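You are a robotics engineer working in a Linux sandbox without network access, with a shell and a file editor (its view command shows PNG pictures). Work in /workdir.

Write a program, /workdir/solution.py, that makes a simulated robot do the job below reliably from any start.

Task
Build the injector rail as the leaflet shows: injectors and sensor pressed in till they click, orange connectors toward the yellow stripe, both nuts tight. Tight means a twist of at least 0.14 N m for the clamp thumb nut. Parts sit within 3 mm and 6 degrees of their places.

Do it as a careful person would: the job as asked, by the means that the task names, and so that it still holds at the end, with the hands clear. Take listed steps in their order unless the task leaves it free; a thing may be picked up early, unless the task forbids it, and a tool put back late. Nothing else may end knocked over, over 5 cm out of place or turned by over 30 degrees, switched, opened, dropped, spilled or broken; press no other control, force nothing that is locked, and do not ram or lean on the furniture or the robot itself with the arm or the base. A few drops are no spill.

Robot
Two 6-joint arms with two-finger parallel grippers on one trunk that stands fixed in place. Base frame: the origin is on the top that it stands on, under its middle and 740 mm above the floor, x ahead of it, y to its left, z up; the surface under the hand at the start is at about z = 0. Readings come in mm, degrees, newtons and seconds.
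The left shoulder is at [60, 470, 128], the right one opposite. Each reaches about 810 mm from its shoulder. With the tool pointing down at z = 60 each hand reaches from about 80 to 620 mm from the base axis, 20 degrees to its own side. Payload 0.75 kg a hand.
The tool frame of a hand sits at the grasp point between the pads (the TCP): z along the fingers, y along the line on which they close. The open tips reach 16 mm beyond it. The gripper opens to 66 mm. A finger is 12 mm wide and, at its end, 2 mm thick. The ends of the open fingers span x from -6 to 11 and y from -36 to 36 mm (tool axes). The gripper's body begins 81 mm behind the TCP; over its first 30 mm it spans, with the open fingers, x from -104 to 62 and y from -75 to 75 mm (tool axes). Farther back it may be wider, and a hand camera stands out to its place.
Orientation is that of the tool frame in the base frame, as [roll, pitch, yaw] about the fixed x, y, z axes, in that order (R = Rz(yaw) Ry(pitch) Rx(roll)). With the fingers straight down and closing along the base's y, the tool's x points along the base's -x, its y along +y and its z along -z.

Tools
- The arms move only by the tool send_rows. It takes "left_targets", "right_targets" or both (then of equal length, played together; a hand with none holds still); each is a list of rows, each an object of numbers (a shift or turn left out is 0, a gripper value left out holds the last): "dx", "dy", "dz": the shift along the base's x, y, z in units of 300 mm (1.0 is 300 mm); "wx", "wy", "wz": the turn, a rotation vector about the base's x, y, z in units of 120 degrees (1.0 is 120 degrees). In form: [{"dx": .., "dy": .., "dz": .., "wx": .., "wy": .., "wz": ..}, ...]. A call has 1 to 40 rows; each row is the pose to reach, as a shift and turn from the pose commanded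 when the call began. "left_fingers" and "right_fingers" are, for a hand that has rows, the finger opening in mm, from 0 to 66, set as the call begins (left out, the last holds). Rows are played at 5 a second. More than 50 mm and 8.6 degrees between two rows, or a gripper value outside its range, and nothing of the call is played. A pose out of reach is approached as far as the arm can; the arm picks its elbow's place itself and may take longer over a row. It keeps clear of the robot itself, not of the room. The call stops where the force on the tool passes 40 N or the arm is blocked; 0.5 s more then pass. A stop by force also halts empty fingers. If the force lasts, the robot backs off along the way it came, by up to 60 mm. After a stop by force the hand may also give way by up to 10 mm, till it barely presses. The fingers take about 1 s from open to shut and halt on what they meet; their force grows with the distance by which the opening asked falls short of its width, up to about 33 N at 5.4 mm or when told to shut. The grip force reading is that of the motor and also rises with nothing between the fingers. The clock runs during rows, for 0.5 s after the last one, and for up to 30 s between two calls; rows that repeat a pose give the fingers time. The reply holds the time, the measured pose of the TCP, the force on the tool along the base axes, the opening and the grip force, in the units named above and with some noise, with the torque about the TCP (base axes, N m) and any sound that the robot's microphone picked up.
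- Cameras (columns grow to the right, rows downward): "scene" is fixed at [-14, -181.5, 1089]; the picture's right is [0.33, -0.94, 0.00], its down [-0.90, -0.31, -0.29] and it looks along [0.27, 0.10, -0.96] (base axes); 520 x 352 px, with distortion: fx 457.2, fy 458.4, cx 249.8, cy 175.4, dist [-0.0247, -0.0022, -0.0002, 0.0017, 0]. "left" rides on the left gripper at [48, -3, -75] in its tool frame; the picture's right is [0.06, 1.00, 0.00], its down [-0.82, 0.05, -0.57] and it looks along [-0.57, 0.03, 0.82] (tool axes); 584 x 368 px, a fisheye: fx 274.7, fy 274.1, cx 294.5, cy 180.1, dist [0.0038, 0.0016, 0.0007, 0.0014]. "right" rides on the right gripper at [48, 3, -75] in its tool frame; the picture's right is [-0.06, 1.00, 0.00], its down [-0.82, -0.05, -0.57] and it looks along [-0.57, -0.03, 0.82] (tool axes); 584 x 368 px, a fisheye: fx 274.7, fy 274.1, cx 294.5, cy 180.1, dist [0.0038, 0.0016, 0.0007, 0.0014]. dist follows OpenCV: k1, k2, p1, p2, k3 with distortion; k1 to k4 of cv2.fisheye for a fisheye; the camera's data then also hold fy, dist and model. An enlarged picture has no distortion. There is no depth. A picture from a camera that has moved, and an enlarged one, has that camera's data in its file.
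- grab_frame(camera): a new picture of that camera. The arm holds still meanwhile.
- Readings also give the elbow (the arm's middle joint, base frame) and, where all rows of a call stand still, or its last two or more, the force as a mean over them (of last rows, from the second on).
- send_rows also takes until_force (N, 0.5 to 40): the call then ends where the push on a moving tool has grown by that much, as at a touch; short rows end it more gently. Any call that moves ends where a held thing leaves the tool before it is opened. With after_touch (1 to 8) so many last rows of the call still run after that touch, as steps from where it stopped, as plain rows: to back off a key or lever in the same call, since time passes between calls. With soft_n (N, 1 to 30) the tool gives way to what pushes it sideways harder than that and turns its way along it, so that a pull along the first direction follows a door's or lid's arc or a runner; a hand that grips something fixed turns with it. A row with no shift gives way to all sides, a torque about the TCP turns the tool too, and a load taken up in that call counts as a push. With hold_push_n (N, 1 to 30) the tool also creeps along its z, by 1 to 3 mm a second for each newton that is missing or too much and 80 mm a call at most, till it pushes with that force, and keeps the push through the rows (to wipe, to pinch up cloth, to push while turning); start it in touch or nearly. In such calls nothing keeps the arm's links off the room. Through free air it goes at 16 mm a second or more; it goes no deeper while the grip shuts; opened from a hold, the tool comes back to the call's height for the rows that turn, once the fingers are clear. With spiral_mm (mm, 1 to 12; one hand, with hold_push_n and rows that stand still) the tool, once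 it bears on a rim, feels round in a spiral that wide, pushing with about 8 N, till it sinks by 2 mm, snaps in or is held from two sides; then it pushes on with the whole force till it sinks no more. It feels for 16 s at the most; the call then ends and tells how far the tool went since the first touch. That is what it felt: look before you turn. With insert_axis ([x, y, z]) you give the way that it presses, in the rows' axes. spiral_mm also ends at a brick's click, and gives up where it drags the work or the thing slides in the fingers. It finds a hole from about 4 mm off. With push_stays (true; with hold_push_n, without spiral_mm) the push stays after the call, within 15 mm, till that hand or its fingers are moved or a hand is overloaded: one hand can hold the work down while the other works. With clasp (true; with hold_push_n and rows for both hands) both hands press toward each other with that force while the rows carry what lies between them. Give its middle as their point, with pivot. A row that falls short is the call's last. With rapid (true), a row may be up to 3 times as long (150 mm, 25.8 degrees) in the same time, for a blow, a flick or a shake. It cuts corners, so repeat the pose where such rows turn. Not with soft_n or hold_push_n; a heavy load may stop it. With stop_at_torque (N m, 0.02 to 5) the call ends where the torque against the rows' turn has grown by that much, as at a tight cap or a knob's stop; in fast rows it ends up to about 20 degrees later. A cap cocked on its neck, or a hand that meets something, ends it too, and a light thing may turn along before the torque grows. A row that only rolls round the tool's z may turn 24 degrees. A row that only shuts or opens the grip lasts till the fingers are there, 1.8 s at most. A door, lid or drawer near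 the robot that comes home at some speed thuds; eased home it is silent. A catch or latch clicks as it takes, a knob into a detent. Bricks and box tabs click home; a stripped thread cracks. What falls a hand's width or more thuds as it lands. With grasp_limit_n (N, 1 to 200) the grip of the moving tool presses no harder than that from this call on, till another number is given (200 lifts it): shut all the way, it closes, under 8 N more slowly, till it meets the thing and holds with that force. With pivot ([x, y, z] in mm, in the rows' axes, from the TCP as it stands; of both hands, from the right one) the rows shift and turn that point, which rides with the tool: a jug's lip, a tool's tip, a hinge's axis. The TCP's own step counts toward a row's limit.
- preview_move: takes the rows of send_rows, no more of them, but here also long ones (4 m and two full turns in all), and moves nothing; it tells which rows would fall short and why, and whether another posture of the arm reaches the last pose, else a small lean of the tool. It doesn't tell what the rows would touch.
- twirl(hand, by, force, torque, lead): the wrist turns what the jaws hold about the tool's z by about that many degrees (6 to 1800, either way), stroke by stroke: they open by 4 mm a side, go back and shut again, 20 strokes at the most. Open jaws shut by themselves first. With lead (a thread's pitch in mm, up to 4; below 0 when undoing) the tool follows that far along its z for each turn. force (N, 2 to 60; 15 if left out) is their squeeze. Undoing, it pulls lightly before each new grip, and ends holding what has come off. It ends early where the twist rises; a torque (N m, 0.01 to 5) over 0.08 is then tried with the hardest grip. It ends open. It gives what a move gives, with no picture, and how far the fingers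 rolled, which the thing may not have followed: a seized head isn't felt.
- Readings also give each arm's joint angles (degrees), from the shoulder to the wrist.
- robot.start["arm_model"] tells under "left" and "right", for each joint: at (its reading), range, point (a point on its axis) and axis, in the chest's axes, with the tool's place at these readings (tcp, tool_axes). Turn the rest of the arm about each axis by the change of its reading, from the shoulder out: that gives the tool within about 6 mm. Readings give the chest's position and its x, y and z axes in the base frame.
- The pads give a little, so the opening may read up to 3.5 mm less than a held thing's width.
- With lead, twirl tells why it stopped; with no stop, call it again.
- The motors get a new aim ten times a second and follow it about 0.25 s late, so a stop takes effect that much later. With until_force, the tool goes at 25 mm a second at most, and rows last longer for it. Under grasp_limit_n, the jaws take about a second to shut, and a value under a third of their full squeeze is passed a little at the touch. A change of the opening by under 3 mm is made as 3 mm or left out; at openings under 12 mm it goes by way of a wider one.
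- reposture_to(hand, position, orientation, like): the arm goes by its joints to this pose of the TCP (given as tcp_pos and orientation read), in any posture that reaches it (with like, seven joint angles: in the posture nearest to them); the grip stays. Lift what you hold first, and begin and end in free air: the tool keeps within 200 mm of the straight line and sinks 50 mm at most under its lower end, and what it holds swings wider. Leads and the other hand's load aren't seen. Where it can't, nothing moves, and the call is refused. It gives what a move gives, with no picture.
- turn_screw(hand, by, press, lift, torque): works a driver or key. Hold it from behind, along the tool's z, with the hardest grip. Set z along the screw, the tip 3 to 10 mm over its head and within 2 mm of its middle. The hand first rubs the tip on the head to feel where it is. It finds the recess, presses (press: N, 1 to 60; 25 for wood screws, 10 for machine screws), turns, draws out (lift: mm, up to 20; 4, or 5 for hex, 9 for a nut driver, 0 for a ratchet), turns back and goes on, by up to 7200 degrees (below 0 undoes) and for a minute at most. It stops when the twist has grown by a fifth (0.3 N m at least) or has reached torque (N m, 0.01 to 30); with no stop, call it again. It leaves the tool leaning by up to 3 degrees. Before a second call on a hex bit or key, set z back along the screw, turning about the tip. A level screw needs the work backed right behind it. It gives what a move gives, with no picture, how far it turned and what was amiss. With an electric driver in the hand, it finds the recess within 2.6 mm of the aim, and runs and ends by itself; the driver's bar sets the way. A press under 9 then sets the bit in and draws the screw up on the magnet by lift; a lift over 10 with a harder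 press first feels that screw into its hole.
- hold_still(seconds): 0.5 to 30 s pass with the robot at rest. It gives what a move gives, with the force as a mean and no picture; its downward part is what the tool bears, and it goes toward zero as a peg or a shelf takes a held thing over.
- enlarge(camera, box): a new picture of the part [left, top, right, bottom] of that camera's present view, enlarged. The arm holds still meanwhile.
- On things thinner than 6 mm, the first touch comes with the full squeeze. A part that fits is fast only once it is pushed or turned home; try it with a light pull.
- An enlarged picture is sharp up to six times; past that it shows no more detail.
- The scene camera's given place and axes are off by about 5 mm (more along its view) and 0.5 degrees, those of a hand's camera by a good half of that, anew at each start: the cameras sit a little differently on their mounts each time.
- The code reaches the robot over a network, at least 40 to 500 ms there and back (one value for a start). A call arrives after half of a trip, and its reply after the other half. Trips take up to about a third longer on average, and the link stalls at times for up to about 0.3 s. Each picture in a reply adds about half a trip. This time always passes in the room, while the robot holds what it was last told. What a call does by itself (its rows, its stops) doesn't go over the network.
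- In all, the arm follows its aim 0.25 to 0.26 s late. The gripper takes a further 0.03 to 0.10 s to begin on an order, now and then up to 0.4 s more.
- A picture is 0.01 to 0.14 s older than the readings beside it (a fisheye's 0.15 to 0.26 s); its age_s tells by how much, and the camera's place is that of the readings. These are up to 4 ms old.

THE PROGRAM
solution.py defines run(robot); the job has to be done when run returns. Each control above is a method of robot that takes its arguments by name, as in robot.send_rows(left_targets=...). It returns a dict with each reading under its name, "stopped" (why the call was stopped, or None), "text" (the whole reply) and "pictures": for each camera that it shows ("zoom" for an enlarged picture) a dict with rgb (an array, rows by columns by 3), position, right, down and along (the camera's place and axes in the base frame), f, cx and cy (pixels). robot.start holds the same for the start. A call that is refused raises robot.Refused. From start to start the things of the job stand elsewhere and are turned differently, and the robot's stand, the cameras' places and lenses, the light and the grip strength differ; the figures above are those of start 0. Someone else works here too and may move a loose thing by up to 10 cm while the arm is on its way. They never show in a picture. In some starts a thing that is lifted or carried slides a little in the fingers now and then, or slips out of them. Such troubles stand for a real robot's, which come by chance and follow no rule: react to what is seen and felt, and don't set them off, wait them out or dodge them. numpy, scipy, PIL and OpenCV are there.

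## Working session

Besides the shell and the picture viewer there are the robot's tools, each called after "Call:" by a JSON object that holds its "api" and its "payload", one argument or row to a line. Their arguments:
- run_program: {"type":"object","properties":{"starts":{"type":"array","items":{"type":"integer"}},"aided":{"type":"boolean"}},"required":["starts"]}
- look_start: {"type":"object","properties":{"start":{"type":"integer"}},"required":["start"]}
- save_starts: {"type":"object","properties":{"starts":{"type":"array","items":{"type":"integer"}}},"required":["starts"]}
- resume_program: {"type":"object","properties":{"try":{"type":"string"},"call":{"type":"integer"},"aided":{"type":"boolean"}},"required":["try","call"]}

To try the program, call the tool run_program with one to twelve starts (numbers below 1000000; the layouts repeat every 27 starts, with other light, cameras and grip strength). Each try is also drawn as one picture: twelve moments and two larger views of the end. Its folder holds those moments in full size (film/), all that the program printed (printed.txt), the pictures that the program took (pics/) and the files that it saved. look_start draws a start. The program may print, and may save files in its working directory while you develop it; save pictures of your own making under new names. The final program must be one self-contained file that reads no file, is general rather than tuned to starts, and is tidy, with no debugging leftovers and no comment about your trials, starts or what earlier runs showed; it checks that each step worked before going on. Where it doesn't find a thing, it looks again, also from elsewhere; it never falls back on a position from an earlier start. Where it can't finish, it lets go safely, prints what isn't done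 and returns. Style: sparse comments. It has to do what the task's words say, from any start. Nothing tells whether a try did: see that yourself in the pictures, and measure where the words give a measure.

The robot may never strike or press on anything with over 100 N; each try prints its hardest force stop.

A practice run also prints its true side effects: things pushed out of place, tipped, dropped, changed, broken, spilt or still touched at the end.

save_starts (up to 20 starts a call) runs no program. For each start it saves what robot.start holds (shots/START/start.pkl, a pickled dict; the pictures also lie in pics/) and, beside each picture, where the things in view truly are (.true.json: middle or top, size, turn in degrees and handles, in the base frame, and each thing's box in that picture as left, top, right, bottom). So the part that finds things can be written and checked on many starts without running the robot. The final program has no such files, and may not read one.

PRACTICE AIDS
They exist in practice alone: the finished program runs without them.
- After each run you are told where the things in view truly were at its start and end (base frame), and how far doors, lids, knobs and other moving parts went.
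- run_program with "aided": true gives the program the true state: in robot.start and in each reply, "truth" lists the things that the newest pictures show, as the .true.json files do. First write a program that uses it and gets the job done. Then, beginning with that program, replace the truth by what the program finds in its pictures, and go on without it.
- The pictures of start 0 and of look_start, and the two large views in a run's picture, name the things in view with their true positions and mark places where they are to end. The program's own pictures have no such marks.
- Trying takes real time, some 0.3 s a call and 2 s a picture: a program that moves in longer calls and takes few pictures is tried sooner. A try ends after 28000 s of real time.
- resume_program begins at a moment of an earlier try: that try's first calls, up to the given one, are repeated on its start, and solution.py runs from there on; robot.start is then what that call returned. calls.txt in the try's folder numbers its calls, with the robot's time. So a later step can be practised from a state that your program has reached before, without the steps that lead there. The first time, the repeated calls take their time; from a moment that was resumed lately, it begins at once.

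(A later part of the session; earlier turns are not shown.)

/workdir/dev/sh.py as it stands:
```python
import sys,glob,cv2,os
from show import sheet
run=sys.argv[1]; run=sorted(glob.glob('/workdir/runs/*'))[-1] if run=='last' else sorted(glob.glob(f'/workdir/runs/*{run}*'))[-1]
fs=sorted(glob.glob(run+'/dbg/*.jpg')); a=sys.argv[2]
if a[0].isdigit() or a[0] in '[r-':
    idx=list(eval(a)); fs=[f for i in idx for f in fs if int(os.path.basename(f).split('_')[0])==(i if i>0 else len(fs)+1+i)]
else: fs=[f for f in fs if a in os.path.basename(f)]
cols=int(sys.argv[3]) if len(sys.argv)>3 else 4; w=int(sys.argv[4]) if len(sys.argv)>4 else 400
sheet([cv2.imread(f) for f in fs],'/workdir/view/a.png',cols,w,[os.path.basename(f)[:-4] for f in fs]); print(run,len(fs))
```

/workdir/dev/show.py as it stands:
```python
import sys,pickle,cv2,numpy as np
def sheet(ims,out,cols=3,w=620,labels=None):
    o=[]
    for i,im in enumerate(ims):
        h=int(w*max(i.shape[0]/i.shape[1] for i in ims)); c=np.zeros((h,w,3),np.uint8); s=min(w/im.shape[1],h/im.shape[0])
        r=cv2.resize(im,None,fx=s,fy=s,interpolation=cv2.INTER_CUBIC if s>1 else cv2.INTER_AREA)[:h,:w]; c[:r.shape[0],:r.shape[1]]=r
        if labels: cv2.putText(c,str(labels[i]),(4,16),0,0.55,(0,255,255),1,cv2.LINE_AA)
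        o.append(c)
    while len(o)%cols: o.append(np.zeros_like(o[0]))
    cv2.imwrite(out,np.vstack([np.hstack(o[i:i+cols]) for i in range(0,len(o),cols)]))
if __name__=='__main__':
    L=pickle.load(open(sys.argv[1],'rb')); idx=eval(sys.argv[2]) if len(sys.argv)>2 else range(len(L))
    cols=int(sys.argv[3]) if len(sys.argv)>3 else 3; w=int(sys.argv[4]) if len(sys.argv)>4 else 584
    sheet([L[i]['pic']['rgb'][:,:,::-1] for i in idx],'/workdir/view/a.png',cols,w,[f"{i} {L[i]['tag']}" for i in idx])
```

View /workdir/runs/057_start23/film.png

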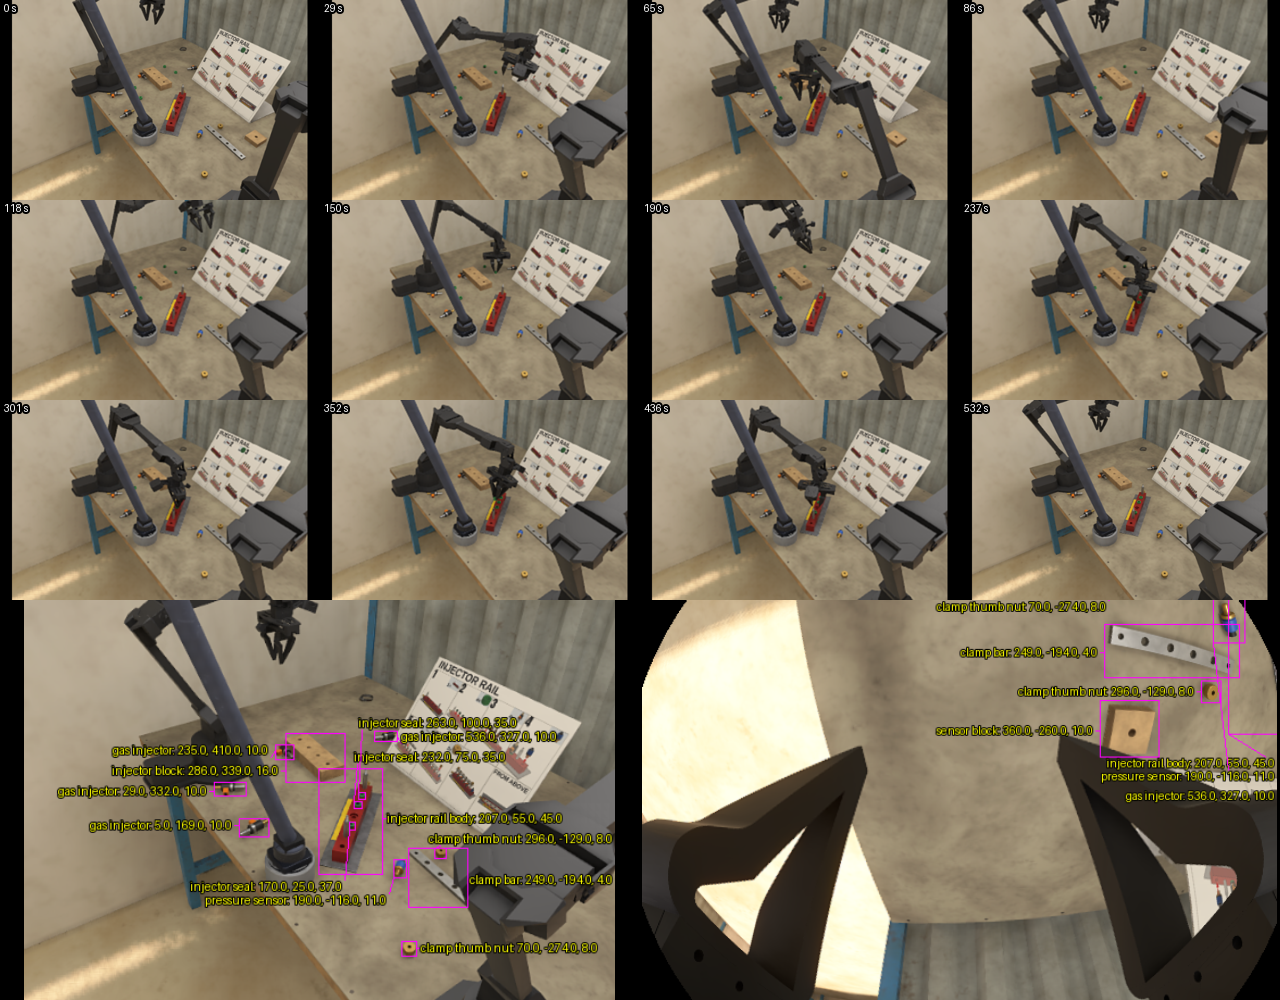

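```bash
cd /workdir/dev; python3 sh.py 057_start23 "[74,75,79,80,81,82,83,84]" 4 450; cd ..; sed -n 225,246p runs/057_start6/out.txt | cut -c1-200; echo; sed -n 285,312p runs/057_start25/out.txt | cut -c1-200; grep -c thud runs/057*/out.txt
```

```text
/workdir/runs/057_start23 8
  t530 push 8 [-0.11  0.12 -0.49 -0.02 -0.09 -0.  ] F [ 2.8  1.3 11.8] open 7.7 33.2 
  t531 push 14 [-0.22  0.13 -0.47  0.06 -0.21  0.1 ] F [ 1.5  1.8 14.7] open 7.7 32.7 
  t532 push 20 [-0.33  0.13 -0.56  0.23 -0.34  0.2 ] F [ 3.7  2.9 18.7] open 7.7 32.7 
  t534 push 25 [-0.42  0.17 -0.64  0.1  -0.52  0.2 ] F [-0.2 -1.1 20.7] open 7.7 32.6 
  t535 push 29 [-0.32 -0.43 -1.74  0.1  -0.51  0.31] F [ 3.5  2.6 25.8] open 7.7 32.9 heard: snap
  #112 rail 0.67 370 [ 0.37 -0.34 -0.29 -0.   -0.19  0.11] red 0.9 green 0.2 yellow 1.0 lit green 0.3
  #113 set injector 0.94 201 [-0.28  0.2   0.28 -0.09  0.25  0.43] black 0.9 orange 1.0 brass 0.9
PRESSED  snap [-60.05   0.53  12.6 ] [ 0. -0.  1.] -179.56963438919442 ([245.0, -281.0, 53.0], 77.0, 0) ([254.0, -209.0, 45.0], 77.0, 0)
SAVED step05 541.3 cpu 41
  #114 whole rail 0.83 381 [ 0.04 -0.37 -0.61  0.33 -0.12  0.16] yellow 1.0 red 1.0 black 0.8 lit green 0.7 brass 0.8 green 0.2 lit 1.0 orange 0.9
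===== injector 3
  #115 set seal 0.37 59 [-0.88  0.6  -0.02 -0.    0.   -0.  ] green 0.0 lit green 0.8
  #116 set seal 0.94 55 [-0.59 -0.23 -0.04  0.    0.02 -0.  ] green 1.0 lit green 0.9
  #117 set seal 1.00 51 [-0.49 -0.67 -0.07 -0.04  0.01 -0.  ] green 1.0 lit green 1.0
  SEAL IN DOUBT
  #118 rail 0.82 475 [ 0.24  0.18  0.31 -0.15  0.04 -0.15] yellow 1.0 red 1.0 black 1.0 brass 0.9 lit green 0.5 green 0.3 lit 0.8 orange 0.6
  #119 set seal 0.42 171 [-0.06  0.53  1.95 -1.46 12.7  -0.89] green 0.1 lit green 0.8
TROUBLE Missing('the seal is not where it was put')
  #120 whole rail 0.81 347 [ 0.58 -0.2  -3.49  1.89 -0.7   0.39] yellow 1.0 red 0.9 black 0.8 brass 0.9 lit green 0.5 green 0.4 lit 1.0 orange 0.8
  #121 set seal 0.38 69 [ -0.66   1.65   1.63  16.09 -14.93   0.02] green 0.1 lit green 0.8
===== seal 1
     plain 0.32 tumbled 0.45 [-0.34 -0.94 -0.  ]

  t717 gripped [0.28 0.07 0.1  0.52 0.53 0.44] F [ 2.3  4.5 -0.1] open 7.4 33.0 
  #123 rail 0.57 420 [-0.17  0.56  0.02 -0.11  0.11  0.05] green 0.0 black 0.2 red 0.9 orange 0.6 lit green 0.1 yellow 1.0
  #124 set injector 0.85 130 [ 0.45 -0.31  0.55  0.61 -0.07 -0.54] brass 0.7 black 0.8 orange 1.0
   askew -0.5 ([296.0, -27.0, 56.0], -91.0, 1)
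  t722 push 8 [-0.2  -0.1  -0.4  -0.15 -0.16  0.3 ] F [-0.9 -0.4  1.3] open 7.4 32.9 
  t724 push 14 [-0.39 -0.1  -1.49 -0.34 -0.24  0.4 ] F [-1.1  0.3  7.6] open 7.4 33.1 
  t726 push 20 [-0.59  0.11 -1.69 -0.36 -0.46  0.5 ] F [ 0.5  4.9 17.4] open 7.4 33.0 
  t727 push 25 [-0.68  0.11 -1.68 -0.41 -0.59  0.5 ] F [-2.7 -4.2 17.5] open 7.4 32.4 
  t728 push 29 [-0.48  0.61 -2.78 -0.41 -0.59  0.6 ] F [-2.5 -4.7 17.2] open 7.4 32.7 heard: snap
  #125 rail 0.64 467 [ 0.14  0.61  0.08 -0.06  0.11 -0.01] green 0.0 brass 1.0 black 0.5 red 0.8 orange 0.9 lit green 0.2 yellow 1.0
  #126 set injector 0.92 199 [ 0.15 -0.22 -0.11  0.08 -0.11  0.5 ] brass 1.0 black 0.8 orange 1.0
PRESSED  snap [-19.91   0.25  12.2 ] [ 0. -0.  1.] -179.49713772859917 ([296.0, -27.0, 53.0], -90.0, 0) ([302.0, -60.0, 45.0], -91.0, 0)
SAVED step06 734.5 cpu 57
  #127 whole rail 0.76 412 [-0.23  0.02 -0.51 -0.46  0.1  -0.02] green 0.4 brass 0.8 black 0.4 red 1.0 orange 0.9 lit green 0.4 yellow 1.0 lit 1.0
===== injector 2
  #128 set seal 0.35 58 [ 0.87 -0.48 -0.02  0.01  0.01  0.  ] lit green 0.8 green 0.0
  #129 set seal 0.98 59 [-0.39 -0.67  0.   -0.02 -0.    0.  ] lit green 1.0 green 1.0
  SEAL IN DOUBT
  #130 rail 0.83 379 [ 0.34  0.29  0.31  0.06 -0.21  0.12] green 0.5 brass 0.9 black 1.0 red 1.0 orange 0.5 lit green 0.4 yellow 1.0 lit 0.8
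  #131 set seal 0.36 205 [ -1.94  -1.8    1.71  40.51 -26.25   0.89] lit green 0.9 green 0.0
TROUBLE Missing('the seal is not where it was put')
  #132 whole rail 0.84 380 [-0.36 -0.07 -0.1  -0.51 -0.   -0.09] green 0.6 brass 0.9 black 0.5 red 1.0 orange 0.9 lit green 0.5 yellow 1.0 lit 1.0
  #133 set seal 0.42 73 [  0.44  -0.65   1.8   18.87 -11.14  -0.02] lit green 1.0 green 0.0
===== seal 1
  #135 seal 1.00 76 [ 0.44  0.14  0.01  0.01  0.04 -0.  ] lit green 1.0 green 1.0
FOUND seal [ 244.23 -103.9     5.51] [ 0. -0.  1.]
plan seal direct right 1.7 [ 244.23 -103.9     5.51] [  63.69   20.06  104.15    0.65   55.46 -121.81] [-0.  0. -1.] -> [303.13 -68.31  34.04] [ 58.54  26.84  85.51   0.6   67.31 131.45] [ 0.  0. -1.]
  #136 seal 1.00 148 [-0.37  0.03 -0.13 -0.04 -0.15  0.  ] lit green 1.0 green 1.0
runs/057_start12/out.txt:0
runs/057_start14/out.txt:0
runs/057_start16/out.txt:0
runs/057_start18/out.txt:0
runs/057_start21/out.txt:0
runs/057_start23/out.txt:2
runs/057_start25/out.txt:0
runs/057_start26/out.txt:0
runs/057_start4/out.txt:0
runs/057_start5/out.txt:0
runs/057_start6/out.txt:0
runs/057_start7/out.txt:0
```

View /workdir/view/a.png

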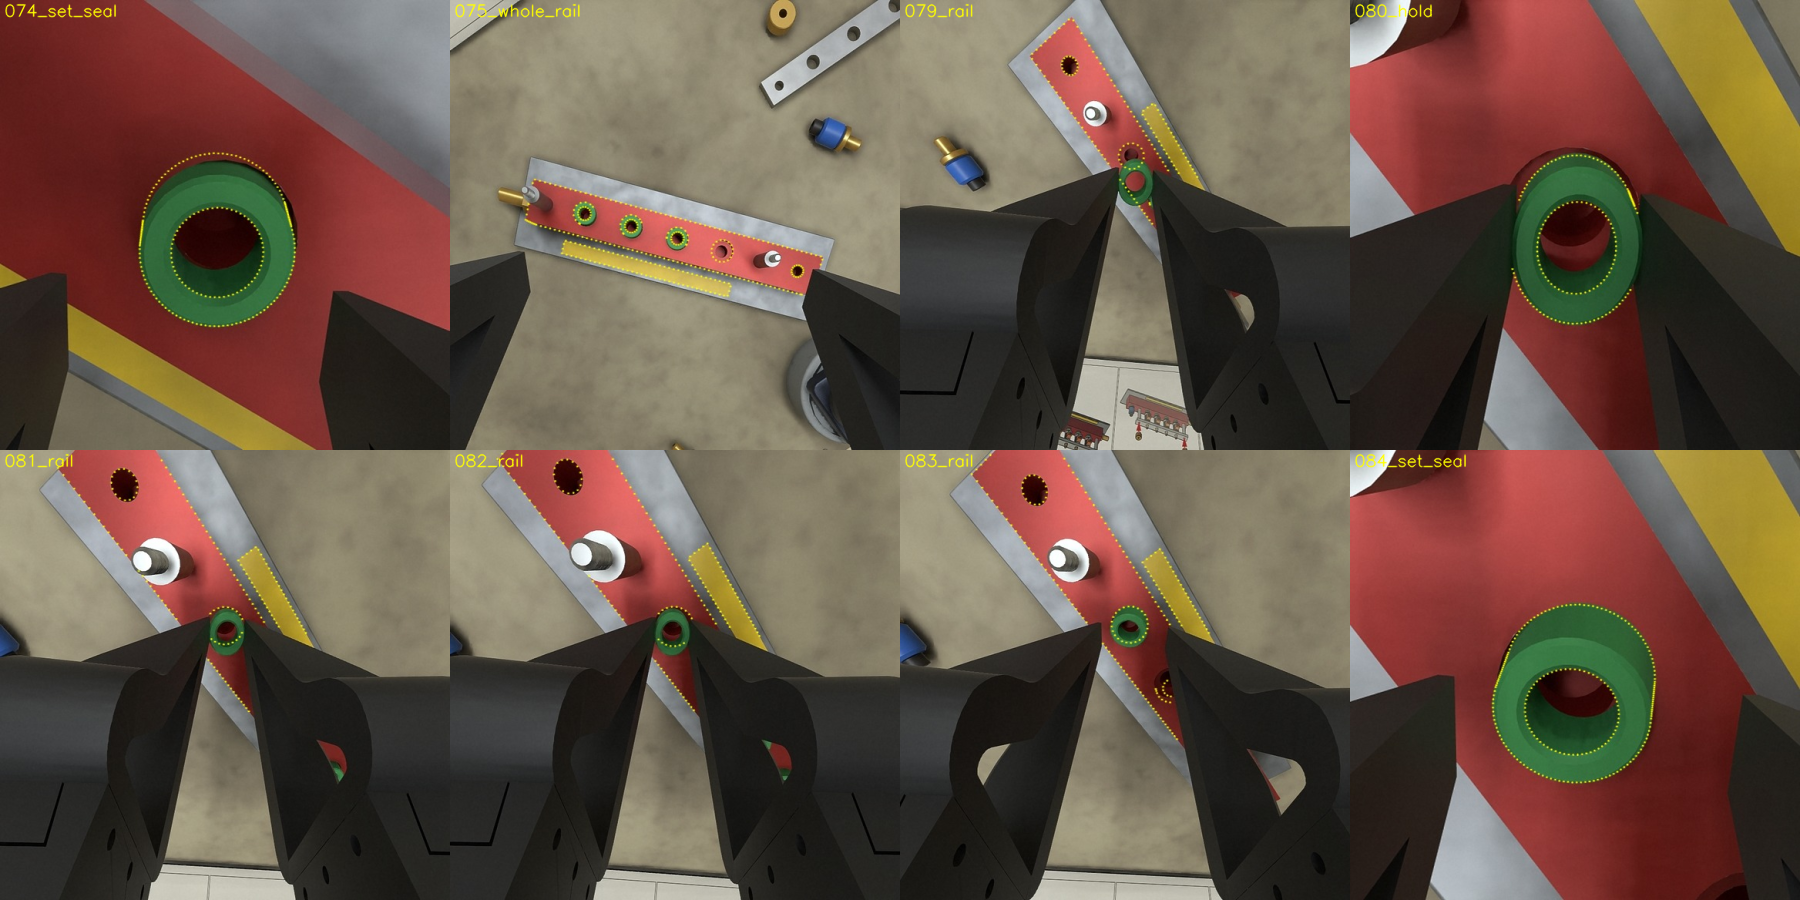

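```bash
cd /workdir/dev; sed -n 256,286p ../runs/057_start25/out.txt | cut -c1-170; python3 sh.py 057_start25 "range(111,127)" 6 330; cp ../view/a.png ../view/b.png; sed -n 196,224p ../runs/057_start6/out.txt | cut -c1-170; sed -n 246,262p ../runs/057_start6/out.txt | cut -c1-170;  python3 sh.py 057_start6 "range(98,116)" 6 330
```

```text
  #112 set seal 0.93 58 [ 0.64 -0.78 -0.05 -0.01  0.   -0.  ] lit green 0.8 green 1.0
  #113 set seal 0.93 60 [-0.36 -0.68  0.   -0.01  0.01 -0.  ] lit green 0.8 green 1.0
plan injector direct right 1.7 [123.52   1.64  10.14] [ 82.61  16.24 112.46   2.38  31.7   -6.79] [ 0.03  0.33 -0.94] -> [303.74 -28.17  40.54] [ 83.43  43.42  70.97 -64.
     flat 0.49 propped 0.96 [ 0.09  2.08 -2.29  0.47  0.56  0.05]
  #114 injector 0.96 174 [-1.6   0.17 -2.34  1.04  1.28  0.15] brass 0.9 black 1.0 orange 1.0
      touch 0.70 0.16 0.39 [ -1.7 -10.6   9.1]
      touch 1.05 0.14 0.74 [ -1.6 -10.9  13.1]
  LEVEL right injector 0.3555303149122686 seen -2.0 [121.83   1.87   7.88]
     flat 0.57 propped 0.91 [ 0.25  2.27 -1.4   1.12 -0.69  0.08]
  #115 injector 0.91 184 [-0.28  0.07 -1.98  0.18 -0.02  0.11] brass 1.0 black 0.8 orange 1.0
  t650 at [ 0.54 -0.43 -0.1  -0.15 -0.28 -0.05] F [ 0.  -3.3 -1.6] open 26.9 0.1 
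  t653 gripped [ 0.75 -0.23  0.11 -0.16 -0.38 -0.09] F [ 0.2 -1.3  0.4] open 7.4 25.7 
     firm 1.00 slid 0.98 [ 0.15  0.08 -0.51 -0.    0.42 -0.02]
  #116 hold 1.00 57 [-0.02  0.08 -0.03 -0.01 -0.    0.01] brass 1.0 black 1.0
  #117 rail 0.76 85 [ 0.07  0.12  0.04  0.    0.01 -0.  ] green 0.5 black 0.3 red 1.0 orange 0.8 lit green 0.5 yellow 1.0
     firm 0.96 slid 1.00 [ 0.19  0.1  -0.57 -0.01  0.39 -0.03]
  #118 hold 0.96 56 [-0.04 -0.02 -0.01 -0.01  0.    0.  ] brass 0.9 black 1.0
  #119 rail 0.91 72 [ 0.25 -0.69  0.04  0.    0.01  0.07] green 1.0 red 1.0 lit green 0.5 yellow 1.0 lit 1.0
  t665 align [-1.08 -2.02  7.99 -0.55  0.29 -0.55] F [ 0.5  6.7 -0.9] open 7.4 26.2 
  #120 rail 0.96 78 [ 0.14 -0.2  -0.02 -0.    0.    0.03] green 1.0 red 1.0 lit green 0.8 yellow 1.0 lit 1.0
  t675 align [-0.11 -0.55 -0.28  0.07  0.11 -0.05] F [-0.5  3.9 -1. ] open 7.4 26.1 
  t678 lower 2.3  F [ 0.  -0.7 -1.2] open 7.4 26.5 
  t680 lower -0.2  F [0.  0.6 3. ] open 7.4 26.3 
  t680 dipped [ 0.59 -1.41 -6.17 -0.36 -0.11  0.01] F [0.  0.6 3. ] open 7.4 26.3 
  t682 down [  0.31  -0.74 -22.01   0.31  -0.19  -0.38] F [-0.6 -2.8 -0.7] open 7.4 25.6 
STOOD ([306.0, -21.0, 55.0], 145.0, 0)
  #121 rail 0.69 517 [-0.03  0.21  0.14 -0.05 -0.23 -0.03] green 0.2 brass 0.9 black 0.5 red 0.9 orange 0.7 lit green 0.3 yellow 1.0 lit 1.0
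  #122 set injector 0.93 195 [ 0.1  -0.81 -1.32  0.03 -0.05 -4.32] brass 1.0 black 0.9 orange 0.9
   stands [-19.39  -0.24  12.97] [ 0. -0.  1.] 55.67564689520911
  t717 gripped [0.28 0.07 0.1  0.52 0.53 0.44] F [ 2.3  4.5 -0.1] open 7.4 33.0 
  #123 rail 0.57 420 [-0.17  0.56  0.02 -0.11  0.11  0.05] green 0.0 black 0.2 red 0.9 orange 0.6 lit green 0.1 yellow 1.0
/workdir/runs/057_start25 16
     flat 0.57 propped 0.96 [ 0.12  1.87 -1.96  0.64  0.53  0.03]
  #101 injector 0.96 169 [-0.04  1.59 -2.39  1.25  0.15 -0.29] black 0.9 orange 1.0 brass 1.0
      touch 0.70 0.06 0.35 [ -3.9 -11.8   5.4]
      touch 1.05 0.07 0.70 [ -3.8 -12.1   8.3]
  LEVEL right injector 0.23634922694772698 seen -2.0 [239.65  75.04   7.9 ]
     flat 0.70 propped 0.96 [ 0.2   1.82 -1.09  0.86 -0.75  0.05]
  #102 injector 0.96 185 [-0.03  0.3  -1.75 -0.04  0.23 -0.02] black 0.9 orange 1.0 brass 1.0
  t465 at [ 0.27  0.59  0.57  0.63 -0.56 -0.08] F [-0.5 -0.6 -1. ] open 26.9 0.1 
  t467 gripped [ 0.08  0.69  0.67  0.63 -0.56  0.01] F [ 0.5 -0.6 -0.3] open 7.7 24.0 
     firm 0.96 slid 0.96 [-0.03  0.07  0.02 -0.   -0.08 -0.02]
  #103 hold 0.96 57 [-0.05  0.01  0.04  0.01 -0.    0.01] black 1.0 brass 0.9
  #104 rail 0.79 108 [-0.32  0.32  0.05  0.02  0.02 -0.21] yellow 1.0 red 0.8 lit green 0.5 green 0.8 lit 1.0
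     firm 1.00 slid 1.00 [ 0.23  0.   -0.37  0.    0.13  0.01]
  #105 hold 1.00 58 [ 0.01 -0.04  0.08 -0.01  0.   -0.  ] black 1.0 brass 1.0
  #106 rail 0.65 195 [-1.34  0.47 -0.38  0.03  0.07 -0.34] yellow 0.8 red 0.7 lit green 0.6 green 0.4 lit 1.0
  t482 align [ 0.09  0.32  9.8  -0.23  0.96  0.06] F [ 0.4  1.  -1.6] open 7.7 23.3 
  #107 rail 0.81 216 [-0.23  0.19 -0.64  0.04  0.06 -0.03] yellow 0.9 red 0.7 lit green 1.0 green 0.8 lit 0.8
  t492 align [-0.05 -0.02  0.12 -0.28  0.34 -0.33] F [ 0.8  0.2 -0.5] open 7.7 23.7 
  t495 lower 0.8  F [ 3.2 -0.5 -0.6] open 7.7 23.8 
  t495 dipped [-0.92  0.52 -5.2   0.14  1.85 -0.75] F [ 3.2 -0.5 -0.6] open 7.7 23.8 
  t498 down [  1.     1.17 -14.81   0.75   0.4   -0.77] F [ -6.3 -12.3  26.4] open 7.7 23.9 
STOOD ([231.0, -279.0, 55.0], -94.0, 0)
  #108 rail 0.68 254 [ 0.74 -0.02 -0.51 -0.11 -0.01  0.26] red 0.9 green 0.4 yellow 0.6 lit green 0.7
  #109 set injector 0.96 200 [ 0.65  0.84 -0.28  0.03  0.03 -5.94] black 0.9 orange 1.0 brass 1.0
   stands [-59.64  -0.52  14.02] [-0. -0.  1.] 9.064684535196072
  t523 gripped [-0.51  0.07  0.42  0.02  0.38 -0.22] F [ 0.5  1.7 -0.1] open 7.7 33.1 
  #110 rail 0.72 351 [ 0.37 -0.54 -0.37  0.02 -0.19  0.09] red 1.0 green 0.3 yellow 1.0 lit green 0.3
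  #111 set injector 0.85 134 [-0.01  0.67 -0.16 -0.06  0.38  0.08] black 0.7 orange 1.0 brass 0.8
   askew 0.1 ([245.0, -281.0, 55.0], 77.0, 0)
     plain 0.32 tumbled 0.45 [-0.34 -0.94 -0.  ]
     flat 0.45 propped 0.72 [-0.21 -0.14 -0.23 -3.33  1.19  4.94]
  #125 seal 0.72 46 [  1.41  -0.04   4.11  83.54  40.23 -63.93] green 0.7
FOUND seal [ 233.7  -236.51   43.3 ] [-0.25 -0.97  0.06]
plan seal relay right 3.6 [ 233.7  -236.51   43.3 ] [ 53.42  -0.19 125.25   0.45  59.06 -21.86] [-0.02 -0.06 -1.  ] -> [ 367.25 -304.76    9.  ] [ 27.29  11.03 117.93   2
     plain 0.51 tumbled 0.48 [-0.26 -0.97 -0.  ]
     flat 0.51 propped 0.83 [ 1.26  2.25 -6.27 -0.15  0.03 -1.4 ]
  #126 seal 0.83 116 [ 0.64 -2.55 -2.34  3.21 -0.78  1.9 ] green 1.0 lit green 0.6
     plain 0.54 tumbled 0.49 [-0.28 -0.96 -0.01]
     flat 0.54 propped 0.66 [ 1.16  2.4  -4.4  -1.44  0.27 -1.62]
  #127 seal 0.66 145 [-0.43 -0.97  0.12 -1.18  0.23 -0.14] green 1.0 lit green 0.1
  t600 at [ 0.25 -0.42  0.18 -0.07  0.14 -0.28] F [0.7 0.3 0.5] open 29.0 0.1 
  t603 gripped [-1.66 -0.86 -0.85  0.1   0.42 -0.38] F [-0.4 -2.1 -0.9] open 16.8 13.0 
TROUBLE Trouble('the seal is not in the fingers')
  #128 whole rail 0.86 351 [-2.5  -3.25 -2.68  1.53 -0.64 -1.28] yellow 1.0 red 0.9 black 0.8 brass 0.9 lit green 0.6 green 0.7 lit 0.9 orange 0.9
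  #129 set seal 0.42 70 [ -0.48   1.21   1.7   -5.43 -21.3    0.02] green 0.1 lit green 0.9
===== seal 1
/workdir/runs/057_start6 18
```

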